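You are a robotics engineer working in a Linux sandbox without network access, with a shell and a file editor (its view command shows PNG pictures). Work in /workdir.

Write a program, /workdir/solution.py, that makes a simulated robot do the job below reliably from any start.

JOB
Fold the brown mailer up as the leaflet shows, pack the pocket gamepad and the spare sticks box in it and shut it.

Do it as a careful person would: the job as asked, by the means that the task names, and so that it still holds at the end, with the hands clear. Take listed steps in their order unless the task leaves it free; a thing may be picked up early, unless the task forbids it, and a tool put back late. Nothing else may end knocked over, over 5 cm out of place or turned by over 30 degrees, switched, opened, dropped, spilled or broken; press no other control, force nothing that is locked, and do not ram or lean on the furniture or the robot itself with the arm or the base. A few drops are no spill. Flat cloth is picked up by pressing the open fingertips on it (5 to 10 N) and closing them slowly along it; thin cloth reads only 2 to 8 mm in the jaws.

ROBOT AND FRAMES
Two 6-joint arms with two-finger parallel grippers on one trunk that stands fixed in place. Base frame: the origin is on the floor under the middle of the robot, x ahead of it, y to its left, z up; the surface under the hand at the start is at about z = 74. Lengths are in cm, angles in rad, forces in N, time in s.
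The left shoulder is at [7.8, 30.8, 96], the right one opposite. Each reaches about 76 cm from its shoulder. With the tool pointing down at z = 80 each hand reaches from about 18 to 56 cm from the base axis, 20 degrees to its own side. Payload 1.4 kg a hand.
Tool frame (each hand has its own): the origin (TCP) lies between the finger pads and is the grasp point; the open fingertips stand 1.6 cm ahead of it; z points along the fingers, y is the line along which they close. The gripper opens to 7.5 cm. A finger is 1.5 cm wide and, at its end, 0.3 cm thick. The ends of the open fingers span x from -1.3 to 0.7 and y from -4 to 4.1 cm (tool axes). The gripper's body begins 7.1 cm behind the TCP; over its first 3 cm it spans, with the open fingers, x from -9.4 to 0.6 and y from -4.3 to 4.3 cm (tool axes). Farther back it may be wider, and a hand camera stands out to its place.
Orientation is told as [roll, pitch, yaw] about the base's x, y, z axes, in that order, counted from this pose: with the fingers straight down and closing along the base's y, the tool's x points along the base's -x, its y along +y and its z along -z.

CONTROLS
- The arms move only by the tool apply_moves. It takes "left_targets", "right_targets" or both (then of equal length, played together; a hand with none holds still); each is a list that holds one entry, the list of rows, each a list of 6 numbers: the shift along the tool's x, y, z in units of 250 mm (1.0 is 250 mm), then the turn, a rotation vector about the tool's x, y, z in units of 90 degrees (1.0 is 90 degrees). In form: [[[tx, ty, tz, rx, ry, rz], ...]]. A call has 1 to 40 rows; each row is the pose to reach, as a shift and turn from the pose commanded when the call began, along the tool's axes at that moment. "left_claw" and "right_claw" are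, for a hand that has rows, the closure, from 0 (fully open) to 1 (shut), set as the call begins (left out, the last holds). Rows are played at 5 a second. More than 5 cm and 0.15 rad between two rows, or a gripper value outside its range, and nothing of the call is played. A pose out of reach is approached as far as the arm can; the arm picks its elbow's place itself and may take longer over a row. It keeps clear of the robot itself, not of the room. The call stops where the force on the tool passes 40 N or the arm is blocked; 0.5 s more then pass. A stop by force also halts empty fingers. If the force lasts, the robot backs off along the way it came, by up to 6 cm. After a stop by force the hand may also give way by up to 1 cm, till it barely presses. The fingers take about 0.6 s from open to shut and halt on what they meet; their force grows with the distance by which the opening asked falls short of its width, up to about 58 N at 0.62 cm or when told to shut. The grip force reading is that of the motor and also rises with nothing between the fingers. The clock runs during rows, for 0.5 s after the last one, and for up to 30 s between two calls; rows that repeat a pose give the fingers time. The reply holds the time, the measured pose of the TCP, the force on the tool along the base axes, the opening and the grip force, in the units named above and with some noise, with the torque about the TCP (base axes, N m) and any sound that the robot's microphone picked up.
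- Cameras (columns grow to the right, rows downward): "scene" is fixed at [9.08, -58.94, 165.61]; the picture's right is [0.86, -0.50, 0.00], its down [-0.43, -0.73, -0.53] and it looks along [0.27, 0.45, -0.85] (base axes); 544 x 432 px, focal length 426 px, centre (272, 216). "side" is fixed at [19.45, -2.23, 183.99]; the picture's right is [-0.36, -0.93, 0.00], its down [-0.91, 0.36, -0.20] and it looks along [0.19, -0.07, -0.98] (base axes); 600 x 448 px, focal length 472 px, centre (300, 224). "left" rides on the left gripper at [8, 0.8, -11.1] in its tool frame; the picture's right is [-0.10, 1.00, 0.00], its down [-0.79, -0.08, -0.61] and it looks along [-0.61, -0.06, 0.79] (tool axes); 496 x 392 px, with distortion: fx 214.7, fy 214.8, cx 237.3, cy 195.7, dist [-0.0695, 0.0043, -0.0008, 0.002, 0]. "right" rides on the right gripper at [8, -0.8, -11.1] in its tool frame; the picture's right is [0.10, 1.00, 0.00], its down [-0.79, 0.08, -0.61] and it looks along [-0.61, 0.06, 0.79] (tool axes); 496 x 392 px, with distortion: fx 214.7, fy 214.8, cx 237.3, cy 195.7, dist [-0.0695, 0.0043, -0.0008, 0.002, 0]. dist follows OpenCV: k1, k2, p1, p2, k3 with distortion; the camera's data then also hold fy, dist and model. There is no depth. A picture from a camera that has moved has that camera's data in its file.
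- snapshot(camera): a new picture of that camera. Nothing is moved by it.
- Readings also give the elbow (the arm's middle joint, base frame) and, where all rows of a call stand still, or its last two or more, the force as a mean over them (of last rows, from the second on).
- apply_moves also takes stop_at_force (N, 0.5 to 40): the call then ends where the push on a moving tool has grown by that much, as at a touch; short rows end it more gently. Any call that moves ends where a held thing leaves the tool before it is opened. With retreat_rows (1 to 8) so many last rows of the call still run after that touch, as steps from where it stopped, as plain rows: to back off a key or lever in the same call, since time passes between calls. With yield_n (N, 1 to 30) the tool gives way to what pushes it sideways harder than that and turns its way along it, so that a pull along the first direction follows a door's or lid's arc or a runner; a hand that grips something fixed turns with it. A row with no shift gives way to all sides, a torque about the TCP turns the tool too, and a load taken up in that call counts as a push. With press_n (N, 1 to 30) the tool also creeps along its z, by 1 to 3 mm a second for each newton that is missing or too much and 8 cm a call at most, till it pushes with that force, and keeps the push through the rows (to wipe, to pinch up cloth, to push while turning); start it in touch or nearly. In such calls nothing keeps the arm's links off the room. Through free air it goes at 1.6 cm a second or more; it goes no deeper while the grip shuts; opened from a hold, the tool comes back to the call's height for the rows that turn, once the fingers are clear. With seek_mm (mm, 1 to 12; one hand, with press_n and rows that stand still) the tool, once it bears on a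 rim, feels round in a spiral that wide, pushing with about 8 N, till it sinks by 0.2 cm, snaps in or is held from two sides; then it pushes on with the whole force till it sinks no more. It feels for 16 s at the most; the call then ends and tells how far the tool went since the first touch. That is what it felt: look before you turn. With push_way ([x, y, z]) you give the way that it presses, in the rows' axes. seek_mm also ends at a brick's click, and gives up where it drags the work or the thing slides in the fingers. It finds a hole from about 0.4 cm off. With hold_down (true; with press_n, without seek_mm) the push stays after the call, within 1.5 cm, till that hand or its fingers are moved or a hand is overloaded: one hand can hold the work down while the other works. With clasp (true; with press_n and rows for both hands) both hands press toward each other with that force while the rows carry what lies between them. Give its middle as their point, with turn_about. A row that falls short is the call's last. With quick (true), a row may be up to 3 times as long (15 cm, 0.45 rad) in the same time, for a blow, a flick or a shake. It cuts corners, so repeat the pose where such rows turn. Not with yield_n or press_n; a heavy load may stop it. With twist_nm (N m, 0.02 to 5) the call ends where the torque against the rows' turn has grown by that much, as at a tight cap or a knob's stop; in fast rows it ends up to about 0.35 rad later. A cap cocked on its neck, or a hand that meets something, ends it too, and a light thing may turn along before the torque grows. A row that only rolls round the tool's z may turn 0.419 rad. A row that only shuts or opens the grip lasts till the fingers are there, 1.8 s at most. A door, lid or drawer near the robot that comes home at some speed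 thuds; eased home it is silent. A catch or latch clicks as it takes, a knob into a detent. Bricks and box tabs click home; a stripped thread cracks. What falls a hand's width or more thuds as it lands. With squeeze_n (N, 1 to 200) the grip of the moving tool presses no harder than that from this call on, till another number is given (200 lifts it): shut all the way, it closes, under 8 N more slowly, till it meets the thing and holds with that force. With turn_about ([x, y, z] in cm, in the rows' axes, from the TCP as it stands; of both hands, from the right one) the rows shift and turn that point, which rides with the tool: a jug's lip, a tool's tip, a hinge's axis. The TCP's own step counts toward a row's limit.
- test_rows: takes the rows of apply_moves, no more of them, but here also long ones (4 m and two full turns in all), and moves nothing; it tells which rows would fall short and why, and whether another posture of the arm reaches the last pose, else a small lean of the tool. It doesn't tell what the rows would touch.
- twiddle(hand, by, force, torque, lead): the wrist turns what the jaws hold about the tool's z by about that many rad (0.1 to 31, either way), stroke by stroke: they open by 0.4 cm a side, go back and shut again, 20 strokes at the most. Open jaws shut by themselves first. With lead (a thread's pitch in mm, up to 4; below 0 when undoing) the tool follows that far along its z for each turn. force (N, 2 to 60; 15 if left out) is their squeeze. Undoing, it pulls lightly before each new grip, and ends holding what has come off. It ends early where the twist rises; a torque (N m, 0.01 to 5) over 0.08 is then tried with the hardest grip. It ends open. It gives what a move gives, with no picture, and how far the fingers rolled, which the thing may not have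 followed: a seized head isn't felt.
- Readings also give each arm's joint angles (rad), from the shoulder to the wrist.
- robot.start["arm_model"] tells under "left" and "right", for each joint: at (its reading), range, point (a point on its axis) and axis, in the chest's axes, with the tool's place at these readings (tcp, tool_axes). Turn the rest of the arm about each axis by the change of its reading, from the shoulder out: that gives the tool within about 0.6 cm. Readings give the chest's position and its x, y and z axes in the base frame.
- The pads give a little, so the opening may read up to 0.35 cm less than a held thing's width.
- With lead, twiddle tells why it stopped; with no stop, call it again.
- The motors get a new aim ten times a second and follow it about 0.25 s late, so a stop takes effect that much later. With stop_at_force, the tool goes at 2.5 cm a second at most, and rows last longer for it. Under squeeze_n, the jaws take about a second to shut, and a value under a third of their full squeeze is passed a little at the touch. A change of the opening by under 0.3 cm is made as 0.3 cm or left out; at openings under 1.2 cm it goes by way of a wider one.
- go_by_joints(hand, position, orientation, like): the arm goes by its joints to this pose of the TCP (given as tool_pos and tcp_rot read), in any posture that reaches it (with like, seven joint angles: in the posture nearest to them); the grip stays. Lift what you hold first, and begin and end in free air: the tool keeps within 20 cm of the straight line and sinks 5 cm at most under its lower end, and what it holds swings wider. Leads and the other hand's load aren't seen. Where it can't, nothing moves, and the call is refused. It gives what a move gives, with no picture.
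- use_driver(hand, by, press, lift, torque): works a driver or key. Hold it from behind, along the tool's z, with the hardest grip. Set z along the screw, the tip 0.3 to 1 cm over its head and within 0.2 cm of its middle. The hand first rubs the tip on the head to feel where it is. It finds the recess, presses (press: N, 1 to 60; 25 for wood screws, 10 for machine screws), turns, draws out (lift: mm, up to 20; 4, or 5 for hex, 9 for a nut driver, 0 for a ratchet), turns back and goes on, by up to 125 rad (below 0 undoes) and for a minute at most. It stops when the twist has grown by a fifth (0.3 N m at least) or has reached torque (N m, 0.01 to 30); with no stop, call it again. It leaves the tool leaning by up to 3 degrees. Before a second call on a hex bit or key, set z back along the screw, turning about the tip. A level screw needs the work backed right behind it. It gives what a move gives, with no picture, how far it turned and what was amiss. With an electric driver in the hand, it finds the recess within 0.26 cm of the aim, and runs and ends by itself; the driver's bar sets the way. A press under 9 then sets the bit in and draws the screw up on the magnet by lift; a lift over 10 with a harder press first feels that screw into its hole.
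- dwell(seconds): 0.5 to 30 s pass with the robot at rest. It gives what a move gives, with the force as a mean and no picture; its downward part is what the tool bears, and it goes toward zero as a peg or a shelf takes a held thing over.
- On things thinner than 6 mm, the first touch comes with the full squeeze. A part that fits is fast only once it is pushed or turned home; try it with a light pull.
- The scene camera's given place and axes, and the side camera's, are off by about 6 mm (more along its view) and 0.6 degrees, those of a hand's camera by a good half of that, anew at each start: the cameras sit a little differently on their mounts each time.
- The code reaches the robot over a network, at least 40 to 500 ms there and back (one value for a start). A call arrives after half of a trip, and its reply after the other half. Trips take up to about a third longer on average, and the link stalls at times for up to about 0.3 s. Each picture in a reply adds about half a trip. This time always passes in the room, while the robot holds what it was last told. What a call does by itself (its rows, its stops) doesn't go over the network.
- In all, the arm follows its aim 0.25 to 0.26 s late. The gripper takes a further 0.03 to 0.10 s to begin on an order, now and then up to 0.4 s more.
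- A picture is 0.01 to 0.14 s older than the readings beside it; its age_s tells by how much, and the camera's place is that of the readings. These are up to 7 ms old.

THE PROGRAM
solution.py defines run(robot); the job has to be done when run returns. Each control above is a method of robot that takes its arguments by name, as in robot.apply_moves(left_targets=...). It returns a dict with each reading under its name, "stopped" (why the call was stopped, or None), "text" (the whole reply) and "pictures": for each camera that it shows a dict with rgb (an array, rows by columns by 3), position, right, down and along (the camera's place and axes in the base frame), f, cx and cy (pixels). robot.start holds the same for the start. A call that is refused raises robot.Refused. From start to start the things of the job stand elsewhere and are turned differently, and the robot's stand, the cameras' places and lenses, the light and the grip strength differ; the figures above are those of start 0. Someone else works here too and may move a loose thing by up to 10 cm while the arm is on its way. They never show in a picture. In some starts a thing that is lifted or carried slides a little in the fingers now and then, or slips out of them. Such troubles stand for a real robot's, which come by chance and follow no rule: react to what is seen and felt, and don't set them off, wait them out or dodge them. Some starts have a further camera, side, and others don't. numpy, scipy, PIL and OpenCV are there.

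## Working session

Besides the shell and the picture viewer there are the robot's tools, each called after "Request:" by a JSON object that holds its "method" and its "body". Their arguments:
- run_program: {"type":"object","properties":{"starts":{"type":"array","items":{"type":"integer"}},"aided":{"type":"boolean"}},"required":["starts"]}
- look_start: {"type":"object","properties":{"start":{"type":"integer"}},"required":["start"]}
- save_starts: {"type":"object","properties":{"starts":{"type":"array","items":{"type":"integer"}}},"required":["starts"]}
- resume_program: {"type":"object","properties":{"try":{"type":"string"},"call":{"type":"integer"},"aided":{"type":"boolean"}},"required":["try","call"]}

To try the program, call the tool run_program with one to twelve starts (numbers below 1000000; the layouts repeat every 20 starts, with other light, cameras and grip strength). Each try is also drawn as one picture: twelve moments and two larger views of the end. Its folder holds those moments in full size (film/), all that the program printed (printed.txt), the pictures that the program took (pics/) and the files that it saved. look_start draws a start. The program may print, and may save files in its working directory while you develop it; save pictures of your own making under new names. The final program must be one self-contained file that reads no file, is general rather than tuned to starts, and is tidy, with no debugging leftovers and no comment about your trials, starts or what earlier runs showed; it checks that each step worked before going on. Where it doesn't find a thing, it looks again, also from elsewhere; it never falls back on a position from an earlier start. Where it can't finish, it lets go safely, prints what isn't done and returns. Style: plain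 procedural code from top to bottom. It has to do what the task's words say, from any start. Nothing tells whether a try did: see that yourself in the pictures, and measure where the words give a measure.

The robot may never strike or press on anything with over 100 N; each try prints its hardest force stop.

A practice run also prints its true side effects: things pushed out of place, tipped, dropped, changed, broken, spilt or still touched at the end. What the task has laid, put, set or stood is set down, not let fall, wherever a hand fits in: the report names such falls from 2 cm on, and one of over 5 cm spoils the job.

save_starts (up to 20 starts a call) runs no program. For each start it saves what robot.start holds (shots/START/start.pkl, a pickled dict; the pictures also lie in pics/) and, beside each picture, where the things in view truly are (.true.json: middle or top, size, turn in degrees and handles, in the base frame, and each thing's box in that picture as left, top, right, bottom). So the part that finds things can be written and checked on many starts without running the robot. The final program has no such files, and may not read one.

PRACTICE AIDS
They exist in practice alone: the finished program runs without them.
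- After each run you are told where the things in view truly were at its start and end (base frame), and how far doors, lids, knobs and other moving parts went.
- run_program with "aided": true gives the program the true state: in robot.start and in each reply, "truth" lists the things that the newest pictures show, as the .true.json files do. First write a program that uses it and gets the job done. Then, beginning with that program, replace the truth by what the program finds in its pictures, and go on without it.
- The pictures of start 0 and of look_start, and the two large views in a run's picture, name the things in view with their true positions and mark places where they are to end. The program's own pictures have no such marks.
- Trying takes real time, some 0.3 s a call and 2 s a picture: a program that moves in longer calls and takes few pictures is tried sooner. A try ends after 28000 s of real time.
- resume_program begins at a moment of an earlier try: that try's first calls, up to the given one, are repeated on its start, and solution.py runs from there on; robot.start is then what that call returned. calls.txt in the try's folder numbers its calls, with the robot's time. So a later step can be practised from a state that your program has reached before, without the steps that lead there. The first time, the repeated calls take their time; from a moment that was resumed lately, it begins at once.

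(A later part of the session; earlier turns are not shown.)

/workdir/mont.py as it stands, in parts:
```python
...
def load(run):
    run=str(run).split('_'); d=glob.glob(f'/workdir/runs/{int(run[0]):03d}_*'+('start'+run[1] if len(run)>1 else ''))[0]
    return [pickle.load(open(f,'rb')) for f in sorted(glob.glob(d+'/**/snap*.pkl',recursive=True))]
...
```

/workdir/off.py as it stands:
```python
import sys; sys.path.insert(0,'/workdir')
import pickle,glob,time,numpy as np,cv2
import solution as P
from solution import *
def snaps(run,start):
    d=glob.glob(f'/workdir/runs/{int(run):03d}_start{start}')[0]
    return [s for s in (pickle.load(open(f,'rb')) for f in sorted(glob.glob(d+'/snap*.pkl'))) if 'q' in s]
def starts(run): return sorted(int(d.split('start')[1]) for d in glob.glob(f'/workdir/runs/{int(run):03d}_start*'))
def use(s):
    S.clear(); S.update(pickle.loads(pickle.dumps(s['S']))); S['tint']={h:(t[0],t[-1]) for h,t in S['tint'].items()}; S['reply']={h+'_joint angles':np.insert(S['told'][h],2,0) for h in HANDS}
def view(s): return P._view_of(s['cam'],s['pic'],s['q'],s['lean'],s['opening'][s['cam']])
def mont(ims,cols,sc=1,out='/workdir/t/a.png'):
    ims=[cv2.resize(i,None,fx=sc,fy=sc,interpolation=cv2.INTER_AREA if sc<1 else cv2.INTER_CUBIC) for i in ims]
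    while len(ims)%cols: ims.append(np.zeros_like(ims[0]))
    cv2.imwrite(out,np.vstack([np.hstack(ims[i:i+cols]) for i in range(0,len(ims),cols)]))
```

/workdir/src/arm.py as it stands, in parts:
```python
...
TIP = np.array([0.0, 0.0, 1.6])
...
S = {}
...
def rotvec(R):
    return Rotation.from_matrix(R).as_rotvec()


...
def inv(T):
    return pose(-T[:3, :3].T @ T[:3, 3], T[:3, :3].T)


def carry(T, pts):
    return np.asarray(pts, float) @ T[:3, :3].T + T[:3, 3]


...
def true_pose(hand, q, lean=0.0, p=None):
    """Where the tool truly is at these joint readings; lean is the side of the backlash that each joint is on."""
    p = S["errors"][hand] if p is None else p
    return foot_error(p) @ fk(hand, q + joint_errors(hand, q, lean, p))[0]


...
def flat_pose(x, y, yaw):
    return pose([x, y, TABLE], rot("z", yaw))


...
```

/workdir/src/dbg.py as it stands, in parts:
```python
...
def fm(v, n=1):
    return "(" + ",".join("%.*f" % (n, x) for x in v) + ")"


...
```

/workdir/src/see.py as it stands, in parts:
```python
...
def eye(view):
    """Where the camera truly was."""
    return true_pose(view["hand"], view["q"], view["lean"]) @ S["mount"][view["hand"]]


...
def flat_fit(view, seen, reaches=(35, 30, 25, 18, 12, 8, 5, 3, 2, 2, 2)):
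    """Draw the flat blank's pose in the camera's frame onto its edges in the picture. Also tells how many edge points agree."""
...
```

View /workdir/t/a.png

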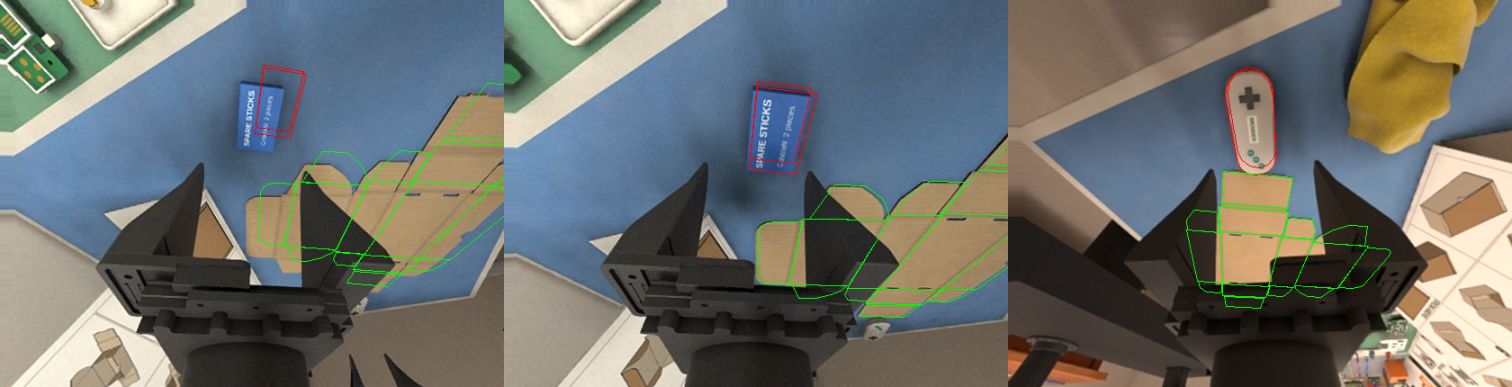

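```bash
cd /workdir && cat > t/c9.py <<'E'
import sys; sys.path.insert(0,'/workdir')
from off import *
O=pickle.load(open('t/cal58b.pkl','rb'))
for st in starts(58):
    L=snaps(58,st); use(L[0]); S.update(O[st])
    if st==0: print(np.degrees(S['arm']['left']['range'].T))
    for i in range(18,len(L)):
        v=view(L[i]); B=flat_pose(*S['box']); seen,c=flat_fit(v,inv(eye(v))@B); h=v['hand']
        T=B@inv(seen)@inv(S['mount'][h]); T0=true_pose(h,v['q'],v['lean'])
        dq=np.degrees(v['q']-L[i]['S']['told'][h]); e=np.degrees(rotvec(T[:3,:3]@T0[:3,:3].T))
        if c>50 and (np.linalg.norm(e)>.6 or abs(dq).max()>1.5): print(st,i,c,'q',fm(np.degrees(v['q']),0),'dq',fm(dq),'J4off %.1f'%S['errors'][h][3],'tip',fm(carry(T,TIP)-carry(T0,TIP)),'rot',fm(e))
E
python3 t/c9.py
```

```text
[[-148.  -88.    2.  -88.    2. -118.]
 [ 173.  118.  175.   88.  178.  118.]]
0 18 93 q (18,49,58,70,91,41) dq (0.5,-2.2,2.0,-1.4,-1.1,-0.1) J4off 1.9 tip (-0.2,-0.0,0.0) rot (-0.0,-0.1,0.2)
0 19 66 q (18,53,68,56,91,41) dq (0.2,-1.9,0.5,-0.2,-1.0,0.1) J4off 1.9 tip (-0.1,0.1,0.4) rot (-0.1,1.3,0.3)
0 20 123 q (-4,42,70,65,91,-82) dq (0.3,-2.0,1.5,-0.6,-1.2,0.1) J4off 3.0 tip (-0.1,0.1,-0.1) rot (0.5,-0.1,0.0)
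0 21 114 q (-4,47,79,51,91,-82) dq (0.1,-1.9,0.8,0.3,-1.2,-0.2) J4off 3.0 tip (-0.1,0.2,-0.0) rot (0.2,0.4,-0.0)
1 18 67 q (12,41,73,64,90,-97) dq (0.6,-0.5,1.7,-1.5,-1.0,0.2) J4off 1.7 tip (0.1,0.1,-0.2) rot (-0.8,-0.0,0.3)
1 20 165 q (3,53,47,69,91,-59) dq (0.2,-3.1,1.9,-2.5,-0.6,0.4) J4off 6.3 tip (-2.0,0.0,-1.9) rot (-0.1,3.8,0.1)
1 21 143 q (3,60,53,60,90,-59) dq (0.1,-1.6,-1.0,0.7,-0.0,-0.1) J4off 6.3 tip (-0.5,-0.0,0.2) rot (-0.1,0.1,0.1)
2 20 60 q (21,23,100,56,90,-91) dq (0.2,-1.6,1.2,-1.7,-0.6,0.1) J4off -0.2 tip (0.4,-0.2,-0.3) rot (1.0,1.2,0.4)
4 18 166 q (-6,56,44,74,91,-63) dq (-0.2,-2.8,3.0,-2.4,-1.1,0.2) J4off 0.7 tip (0.1,-0.3,-0.0) rot (-0.2,-0.3,-0.2)
4 19 138 q (-6,63,48,67,91,-63) dq (-0.3,-2.4,0.9,-0.5,-0.3,-0.7) J4off 0.7 tip (-0.0,-0.2,0.0) rot (0.1,0.2,-0.2)
7 18 98 q (10,17,108,52,90,-83) dq (0.2,-1.5,0.8,-0.1,-0.8,0.5) J4off 1.0 tip (-0.0,0.4,-0.1) rot (-1.2,-0.0,0.5)
7 19 65 q (10,26,117,36,91,-83) dq (0.3,-1.3,0.0,-0.1,-0.6,0.5) J4off 1.0 tip (-0.1,0.2,-0.0) rot (-0.7,0.1,0.4)
9 18 54 q (13,53,52,72,92,-99) dq (0.6,-2.0,2.6,-1.7,-0.9,0.6) J4off 4.2 tip (-0.3,0.3,0.3) rot (0.3,-0.5,0.5)
9 19 57 q (13,56,62,58,92,-99) dq (0.3,-1.6,0.3,-0.1,-0.7,0.2) J4off 4.2 tip (-0.2,0.5,0.4) rot (-0.2,-0.6,0.6)
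9 20 133 q (0,56,46,74,91,-72) dq (0.3,-1.5,1.9,-1.5,-0.9,0.3) J4off 2.1 tip (-0.2,-0.0,-0.1) rot (0.1,0.4,-0.1)
9 21 162 q (0,59,56,62,91,-71) dq (0.1,-2.0,1.1,-0.1,-0.4,-0.3) J4off 2.1 tip (-0.2,0.1,0.0) rot (0.2,0.2,-0.0)
10 18 236 q (-9,37,79,65,88,-64) dq (0.2,-1.5,1.2,-1.2,-0.9,0.1) J4off -2.4 tip (-0.0,-0.0,0.0) rot (-0.1,-0.1,0.0)
10 20 127 q (27,50,57,75,88,-55) dq (0.4,-1.8,1.5,-1.1,-0.8,0.2) J4off -2.0 tip (-0.1,-0.0,-0.2) rot (0.8,0.0,-0.2)
10 21 55 q (27,53,67,60,88,-55) dq (0.1,-2.1,0.6,-0.3,-0.9,-0.1) J4off -2.0 tip (-0.1,-0.0,-0.2) rot (0.5,0.2,-0.2)
11 18 107 q (8,47,63,75,89,13) dq (0.1,-1.2,1.6,-0.7,-1.2,-0.4) J4off -4.4 tip (0.0,-0.2,-0.2) rot (-0.6,0.2,-0.2)
11 19 57 q (9,52,71,61,89,13) dq (0.1,-0.5,-0.3,0.3,-1.1,-0.0) J4off -4.4 tip (-0.1,0.1,-0.2) rot (-0.6,1.1,-0.1)
11 20 52 q (-6,30,91,61,88,-102) dq (0.4,-1.3,2.0,-0.6,-1.4,0.2) J4off -1.1 tip (-0.1,-0.1,0.1) rot (0.4,-0.5,-0.1)
13 18 222 q (10,59,41,75,87,-52) dq (-0.2,-0.0,-0.0,-1.1,-1.1,0.0) J4off 1.9 tip (-0.9,0.1,-0.8) rot (0.2,1.9,-0.1)
13 19 165 q (10,65,46,67,87,-52) dq (0.2,0.0,-2.0,1.3,-0.3,0.0) J4off 1.9 tip (-0.2,0.1,0.1) rot (0.1,0.1,0.1)
13 20 71 q (14,55,47,77,91,-82) dq (0.3,-3.4,4.5,-2.3,-1.2,0.2) J4off -2.1 tip (-0.2,-0.1,0.0) rot (0.6,-0.4,-0.1)
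15 20 148 q (10,31,88,62,91,-65) dq (0.5,-2.3,1.8,-0.5,-1.0,0.0) J4off -1.2 tip (0.0,0.1,-0.1) rot (0.4,0.1,0.0)
15 21 115 q (10,37,96,48,91,-65) dq (0.2,-2.2,0.7,0.6,-1.0,-0.2) J4off -1.2 tip (0.0,0.1,-0.0) rot (0.0,0.4,0.0)
16 18 108 q (-7,69,21,77,91,-43) dq (-0.4,0.5,-2.0,0.5,-0.9,0.3) J4off 0.1 tip (0.0,-0.1,0.1) rot (-0.2,-0.3,-0.2)
16 19 100 q (-7,79,18,76,89,-47) dq (0.1,2.0,-5.4,2.7,-0.1,-0.1) J4off 0.1 tip (-0.1,-0.2,0.1) rot (-0.1,0.1,-0.1)
18 18 73 q (-2,36,83,61,91,17) dq (0.4,-0.5,1.0,-1.3,-1.1,0.0) J4off 0.4 tip (0.3,0.0,-0.4) rot (-1.2,0.8,-0.3)
```

```bash
cd /workdir && python3 -c "
import cv2
a=cv2.imread('start0/pics/000_side.png'); print(a.shape)
cv2.imwrite('t/a.png',cv2.resize(a,None,fx=2,fy=2,interpolation=cv2.INTER_CUBIC))
b=cv2.imread('runs/057_start12/film.png'); print(b.shape); cv2.imwrite('t/b.png',b[-b.shape[0]*45//100:])"; ls start0 start0/pics runs/057_start12/film
```

```text
(448, 600, 3)
(1000, 1280, 3)
runs/057_start12/film:
00_433s.png
01_456s.png
02_466s.png
03_492s.png
04_495s.png
05_521s.png
06_521s.png
07_549s.png
08_578s.png
09_609s.png
10_619s.png
11_620s.png

start0:
pics

start0/pics:
000_left.json
000_left.png
000_right.json
000_right.png
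000_scene.json
000_scene.png
000_side.json
000_side.png
```

View /workdir/t/a.png

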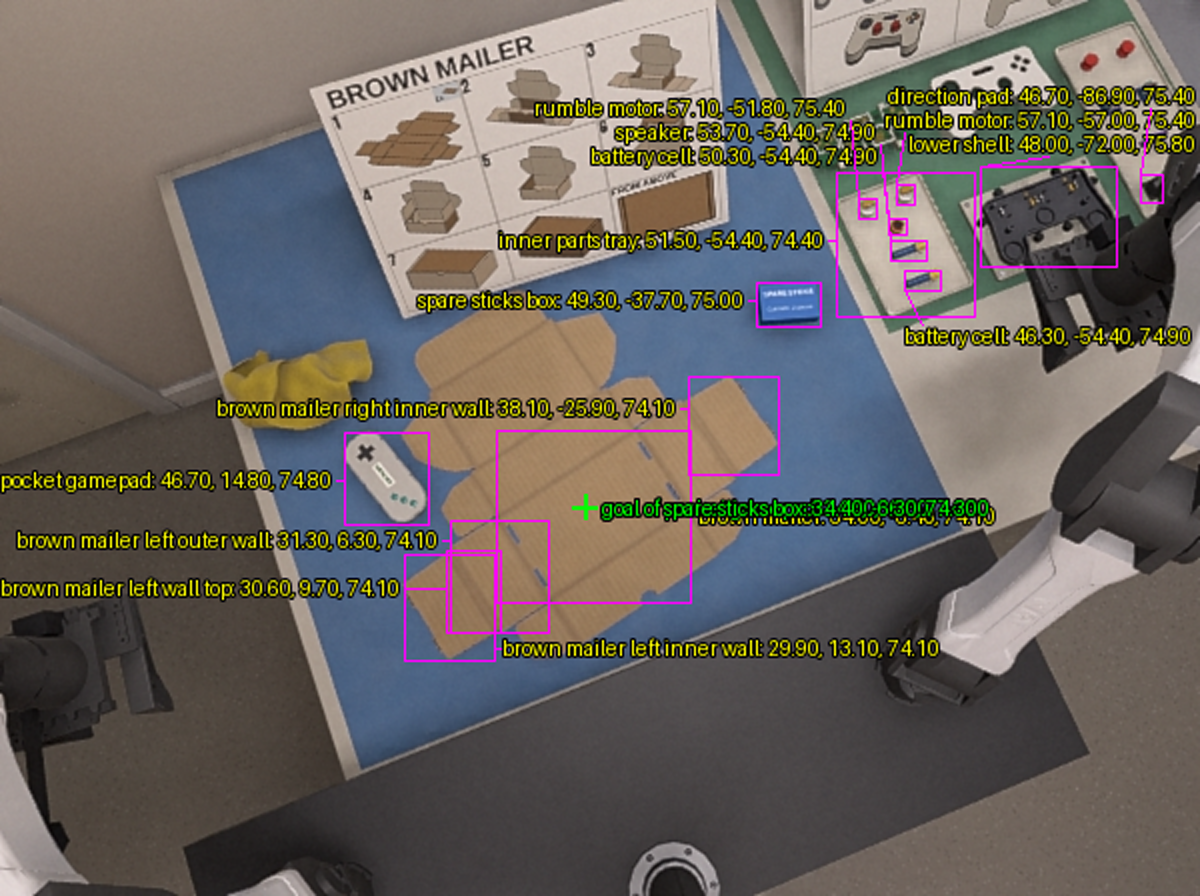

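```bash
cd /workdir; ls; wc -l src/*.py; cat mk.sh; cat src/arm.py
```

```text
__pycache__
geo.py
lib0.py
lib1.py
m.sh
mk.sh
mock.py
mont.py
off.py
old
pics
plan.py
pr.sh
runs
shots
solution.py
src
st.py
start0
t
   297 src/arm.py
   135 src/base.py
    52 src/calib.py
    23 src/cam.py
   127 src/dbg.py
    22 src/e10.py
    27 src/e11.py
    36 src/e12.py
    25 src/e13.py
    13 src/e14.py
    22 src/e15.py
    18 src/e16.py
    33 src/e17.py
    12 src/e18.py
    11 src/e19.py
    30 src/e2.py
    16 src/e20.py
    51 src/e21.py
    41 src/e22.py
    22 src/e23.py
    13 src/e24.py
    38 src/e25.py
    35 src/e3.py
    55 src/e30.py
    39 src/e4.py
    41 src/e5.py
    41 src/e6.py
    30 src/e7.py
    22 src/e8.py
    53 src/e9.py
     1 src/empty.py
    46 src/fit0.py
   443 src/job.py
   287 src/job_old1.py
   414 src/job_v1.py
    74 src/model.py
     3 src/saved.py
   254 src/see.py
  2902 total
#!/bin/bash
cd /workdir; cat src/arm.py src/model.py src/see.py src/dbg.py src/saved.py src/job.py "$@" > solution.py; python3 -m py_compile solution.py; cat src/arm.py src/model.py src/see.py > lib1.py; date
import numpy as np
import cv2
from scipy.spatial.transform import Rotation

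HANDS = ("left", "right")
SIDE = {"left": 1, "right": -1}
DOWN = np.diag([-1.0, 1.0, -1.0])
TIP = np.array([0.0, 0.0, 1.6])
JOINTS = [0, 1, 3, 4, 5, 6]
STIFFNESS = np.array([60.0, 62, 60, 10, 10, 9])
TABLE = 74.0
S = {}


class GiveUp(Exception):
    pass


def expm(v):
    return cv2.Rodrigues(np.asarray(v, float))[0]


def rotvec(R):
    return Rotation.from_matrix(R).as_rotvec()


def rot(axis, deg):
    return expm(np.eye(3)["xyz".index(axis)] * np.radians(deg))


def pose(p=(0, 0, 0), R=np.eye(3)):
    T = np.eye(4)
    T[:3, :3] = R
    T[:3, 3] = p
    return T


def inv(T):
    return pose(-T[:3, :3].T @ T[:3, 3], T[:3, :3].T)


def carry(T, pts):
    return np.asarray(pts, float) @ T[:3, :3].T + T[:3, 3]


def square(R):
    u, _, vt = np.linalg.svd(R)
    return u @ vt


def read_pose(r, hand):
    return pose(r[hand + "_tool_pos"], Rotation.from_euler("xyz", r[hand + "_tcp_rot"]).as_matrix() @ DOWN)


def fk(hand, q):
    """Tool pose, joint points and joint axes of the ideal arm."""
    m = S["arm"][hand]
    T = pose(S["chest"])
    pts, axes = [], []
    for k in range(6):
        p, a = m["point"][k], m["axis"][k]
        pts.append(T[:3, :3] @ p + T[:3, 3])
        axes.append(T[:3, :3] @ a)
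        R = expm(a * (q[k] - m["at"][k]))
        T = T @ pose(p - R @ p, R)
    return T @ m["tool"], np.array(pts), np.array(axes)


def ik(hand, goal, q0=None, spare=0.0):
    """Joint angles of the ideal arm for a tool pose, and how far they miss it. spare is kept from each joint's ends. Where
    the pose can't be had, the fingertips get there and the hand leans otherwise, which up to 17 degrees is no miss."""
    low, high = S["arm"][hand]["range"].T + np.radians(spare) * np.array([[1], [-1]])
    if q0 is None:
        w = carry(goal, [-4.4, 0, -16.6]) - S["chest"] - S["arm"][hand]["point"][0]
        q0 = [-SIDE[hand] * np.arctan2(w[1], w[0]), 0.6, 1.7, 0.5, 1.57, 0.0]
    q = np.clip(q0, low, high)
    for _ in range(60):
        T, pts, axes = fk(hand, q)
        tip = carry(T, TIP)
        e = np.r_[carry(goal, TIP) - tip, 4 * rotvec(goal[:3, :3] @ T[:3, :3].T)]
        J = np.vstack([np.cross(axes, tip - pts).T, 4 * axes.T])
        for _ in range(2):
            d = np.linalg.solve(J.T @ J + 0.3 * np.eye(6), J.T @ e)
            J[:, ((q <= low) & (d < 0)) | ((q >= high) & (d > 0))] = 0
        if np.abs(d).max() < 1e-4:
            break
        q = np.clip(q + d * min(1, 0.4 / np.abs(d).max()), low, high)
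    return q, np.linalg.norm(e[:3]) + 3 * max(0, np.linalg.norm(e[3:]) - 1.2)


def weight_torques(hand, q):
    T, p, a = fk(hand, q)
    places = np.array([p[0], (p[1] + p[2]) / 2, (p[2] + p[3]) / 2, (p[3] + p[4]) / 2, carry(T, [-4.4, 0, -15]), carry(T, [-3.5, 0, -9])])
    kg = np.array([0, 1.4, 1.0, 0.45, 0.4, 0.65])
    levers = np.array([kg[j:] @ (places[j:] - p[j]) for j in range(6)]) / 100
    return np.sum(a * np.cross(levers, [0, 0, -9.81]), 1)


# An arm's errors: joint offsets, sag per N m, backlash (all in degrees), shift and turn of its foot, turn of its camera.
ERROR_MEAN = np.r_[np.zeros(6), 0, 0.05, 0.08, 0.5, 0.6, 0.1, 0.17, 0.06, 0.03, 0.01, 0.05, 0.02, 0, 0, 0, 0, -0.8, np.zeros(7)]
ERROR_SPREAD = np.r_[0.5, 0.6, 0.7, 3, 3, 3, 0.01, 0.05, 0.08, 0.12, 0.25, 0.1, [0.04] * 6, [2.0] * 3, [0.4] * 3, [0.4] * 3, [0.05] * 3]


def joint_errors(hand, q, lean, p):
    return np.radians(p[:6] + p[6:12] * weight_torques(hand, q) + p[12:18] * lean)


def foot_error(p):
    at = np.array([30.0, 0, 75])
    R = expm(np.radians(p[21:24]))
    return pose(at + p[18:21] - R @ at, R)


def true_pose(hand, q, lean=0.0, p=None):
    """Where the tool truly is at these joint readings; lean is the side of the backlash that each joint is on."""
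    p = S["errors"][hand] if p is None else p
    return foot_error(p) @ fk(hand, q + joint_errors(hand, q, lean, p))[0]


def joints_for(hand, T, q0=None):
    """The joint readings at which the tool truly is at T."""
    p = S["errors"][hand]
    q, miss = ik(hand, inv(foot_error(p)) @ T, q0, np.array([3, 3, 22, 11, 7, 7]))
    return q - joint_errors(hand, q, 0.0, p), miss


def joints(hand):
    return np.array(S["reply"][hand + "_joint angles"])[JOINTS]


def leaning(hand):
    return np.clip((joints(hand) - S["told"][hand]) / np.radians(0.2), -1, 1)


def where(hand):
    """The tool's true pose now. What bends the motors beyond their friction also bends the links."""
    q = joints(hand)
    bent = q - S["told"][hand]
    load = STIFFNESS * (bent - np.clip(bent, -S["drag"][hand], S["drag"][hand]))
    return true_pose(hand, q + np.radians(S["errors"][hand][6:12]) * load, leaning(hand))


def begin(robot):
    r = robot.start
    S.update(robot=robot, chest=np.array(r["chest position"]), reply=r, arm={}, errors={}, told={}, aim={}, goal={}, way={}, drag={},
             trim={}, mount={}, tint={h: (-0.42, 125.0) for h in HANDS}, angles={}, clicks=0)
    for h in HANDS:
        m = r["arm_model"][h]
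        axes = np.array(m["axis"])[JOINTS]
        S["arm"][h] = dict(at=np.array(m["at"])[JOINTS], point=np.array(m["point"])[JOINTS], range=np.array(m["range"])[JOINTS],
                           axis=axes / np.linalg.norm(axes, axis=1)[:, None], tool=pose(m["tcp"], square(np.array(m["tool_axes"]).T)))
        S["errors"][h] = ERROR_MEAN.copy()
        S["drag"][h] = np.radians([0.22, 0.85, 0.55, 0.55, 0.42, 0.36])
        start_from_here(h)


def spot(tip, yaw=0, lean=(0, 0), push=(0, 0, 0), step=2.5, finger=0, side=1, frame=None):
    """A waypoint: the place of the fingertips, the hand's turn and its lean toward x and y (degrees), the force that it is to
    push with, and the cm a row on the way there. With finger, the place is that of a point so far along the tool's y. It is
    given in a frame (x, y, yaw) on the table, by default the mailer's; side -1 mirrors it."""
    x, y, turn = S["box"] if frame is None else frame
    w = np.r_[tip, yaw, lean, push, step, finger] * [1, side, 1, side, 1, side, 1, side, 1, 1, side]
    for k in (0, 4, 6):
        w[k:k + 2] = rot("z", turn)[:2, :2] @ w[k:k + 2]
    return w + np.r_[x, y, TABLE, turn, np.zeros(7)]


def attitude(yaw, lean):
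    return expm(np.radians([-lean[1], lean[0], 0])) @ rot("z", yaw) @ DOWN


def tool(w):
    R = attitude(w[3], w[4:6])
    return pose(w[:3] - R @ (TIP + [0, w[10], 0]), R)


def turn_and_lean(R):
    tilt = np.cross([0, 0, 1], -R[:, 2])
    tilt *= np.arccos(np.clip(-R[2, 2], -1, 1)) / (np.linalg.norm(tilt) + 1e-9)
    return np.degrees(rotvec(expm(-tilt) @ R @ DOWN)[2]), np.degrees([tilt[1], -tilt[0]])


def start_from_here(hand):
    S["told"][hand] = S["aim"][hand] = joints(hand)
    S["way"][hand] = np.zeros(6)
    S["trim"][hand] = np.zeros(3)
    T = where(hand)
    yaw, lean = turn_and_lean(T[:3, :3])
    S["goal"][hand] = np.r_[carry(T, TIP), yaw, lean, 0, 0, 0, 2.5, 0]


def jump(hand, w):
    """Go through free air to a waypoint, by the joints."""
    q, miss = joints_for(hand, tool(w))
    if miss > 0.3:
        raise GiveUp("the %s hand can't reach %s" % (hand, w[:3].round()))
    N = fk(hand, q)[0]
    S["reply"] = S["robot"].go_by_joints(
        hand=hand, position=N[:3, 3].tolist(), like=np.insert(q, 2, 0).tolist(),
        orientation=Rotation.from_matrix(N[:3, :3] @ DOWN).as_euler("xyz").tolist())
    S["told"][hand] = S["aim"][hand] = q
    S["way"][hand] = np.zeros(6)
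    S["trim"][hand] = np.zeros(3)
    S["goal"][hand] = w


def send(rows, claws, **options):
    """Play rows of joint angles, the same number for each hand."""
    rows = {h: [S["told"][h]] + list(qs) for h, qs in rows.items()}
    total = 0
    while total < len(next(iter(rows.values()))) - 1:
        steps = [inv(fk(h, qs[total])[0]) @ fk(h, qs[total + 1])[0] for h, qs in rows.items()]
        if any(np.linalg.norm(D[:3, 3]) > 4.9 or np.linalg.norm(rotvec(D[:3, :3])) > 0.147 for D in steps):
            for qs in rows.values():
                qs.insert(total + 1, (qs[total] + qs[total + 1]) / 2)
        else:
            total += 1
    rows = {h: qs[1:] for h, qs in rows.items()}
    for first in range(0, total, 40):
        args = dict(options)
        for h, qs in rows.items():
            back = inv(fk(h, S["told"][h])[0])
            steps = [back @ fk(h, q)[0] for q in qs[first:first + 40]]
            args[h + "_targets"] = [[np.r_[D[:3, 3] / 25, rotvec(D[:3, :3]) / (np.pi / 2)].tolist() for D in steps]]
            if h in claws and first == 0:
                args[h + "_claw"] = float(claws[h])
        S["reply"] = S["robot"].apply_moves(**args)
        S["clicks"] += S["reply"]["text"].count("click")
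        for h, qs in rows.items():
            S["told"][h] = qs[first:first + 40][-1]
        short = [line for line in S["reply"]["text"].split("\n") if "out of reach" in line]
        if S["reply"]["stopped"] or short:
            print("move cut short:", S["reply"]["stopped"] or short[0])
            for h in HANDS if S["reply"]["stopped"] else rows:
                start_from_here(h)
            return False
    return True


def move(paths, claws={}, rest=0, again=2, **options):
    """Take each hand through its list of waypoints. The joints are soft, so each is told more than it should do: by what
    the push will bend it, and by its friction."""
    count = max(len(p) for p in paths.values())
    ways = {h: [S["goal"][h]] + list(p) + [p[-1]] * (count - len(p)) for h, p in paths.items()}
    rows = {h: [] for h in paths}
    for i in range(count):
        parts = 1
        for w in ways.values():
            d = w[i + 1] - w[i]
            parts = max(parts, np.linalg.norm(d[:3]) / w[i + 1][9], np.linalg.norm(d[3:6]) / 7.5, np.linalg.norm(d[6:9]) / 4)
        for h, w in ways.items():
            for t in np.linspace(0, 1, int(np.ceil(parts - 0.05)) + 1)[1:]:
                goal = w[i] + t * (w[i + 1] - w[i])
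                q, miss = joints_for(h, pose(S["trim"][h]) @ tool(goal), S["aim"][h])
                if miss > 0.5:
                    raise GiveUp("the %s hand can't reach %s" % (h, goal[:3].round()))
                T, points, axes = fk(h, q)
                q = q + np.cross(axes, carry(T, TIP + [0, goal[10], 0]) - points) @ goal[6:9] / 100 * (1 / STIFFNESS + np.radians(S["errors"][h][6:12]))
                S["way"][h] = np.clip(S["way"][h] + (q - S["aim"][h]) / np.radians(0.08), -1, 1)
                S["aim"][h], S["goal"][h] = q, goal
                q = q + S["way"][h] * (S["drag"][h] + np.radians(S["errors"][h][12:18]))
                rows[h].append(np.clip(q, *(S["arm"][h]["range"].T + [[0.01], [-0.01]])))
    goals = dict(S["goal"])
    done = send({h: qs + [qs[-1]] * rest for h, qs in rows.items()}, claws, **options)
    if not done and again and "left the tool" in (S["reply"]["stopped"] or ""):
        return move({h: [w] for h, w in goals.items()}, claws, rest, again - 1, **options)
    return done


def tip_at(hand):
    """Where the point between the fingertips truly is, in the mailer's frame."""
    return carry(inv(flat_pose(*S["box"])) @ where(hand), TIP + [0, S["goal"][hand][10], 0])


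def flat_pose(x, y, yaw):
    return pose([x, y, TABLE], rot("z", yaw))


def off_goal(hand):
    return carry(where(hand), TIP + [0, S["goal"][hand][10], 0]) - S["goal"][hand][:3]


def trim(hand, axes=(1, 1, 1)):
    """Make up, from now on, for what the free hand falls short of its goal."""
    S["trim"][hand] = np.clip(S["trim"][hand] - off_goal(hand) * axes, -0.8, 0.8)


def claw(width):
    return float(np.clip(1 - width / 7.5, 0, 1))


def opening(hand):
    return S["reply"][hand + "_opening"]


def dirs(deg):
    return np.cos(np.radians(deg)), np.sin(np.radians(deg))
```

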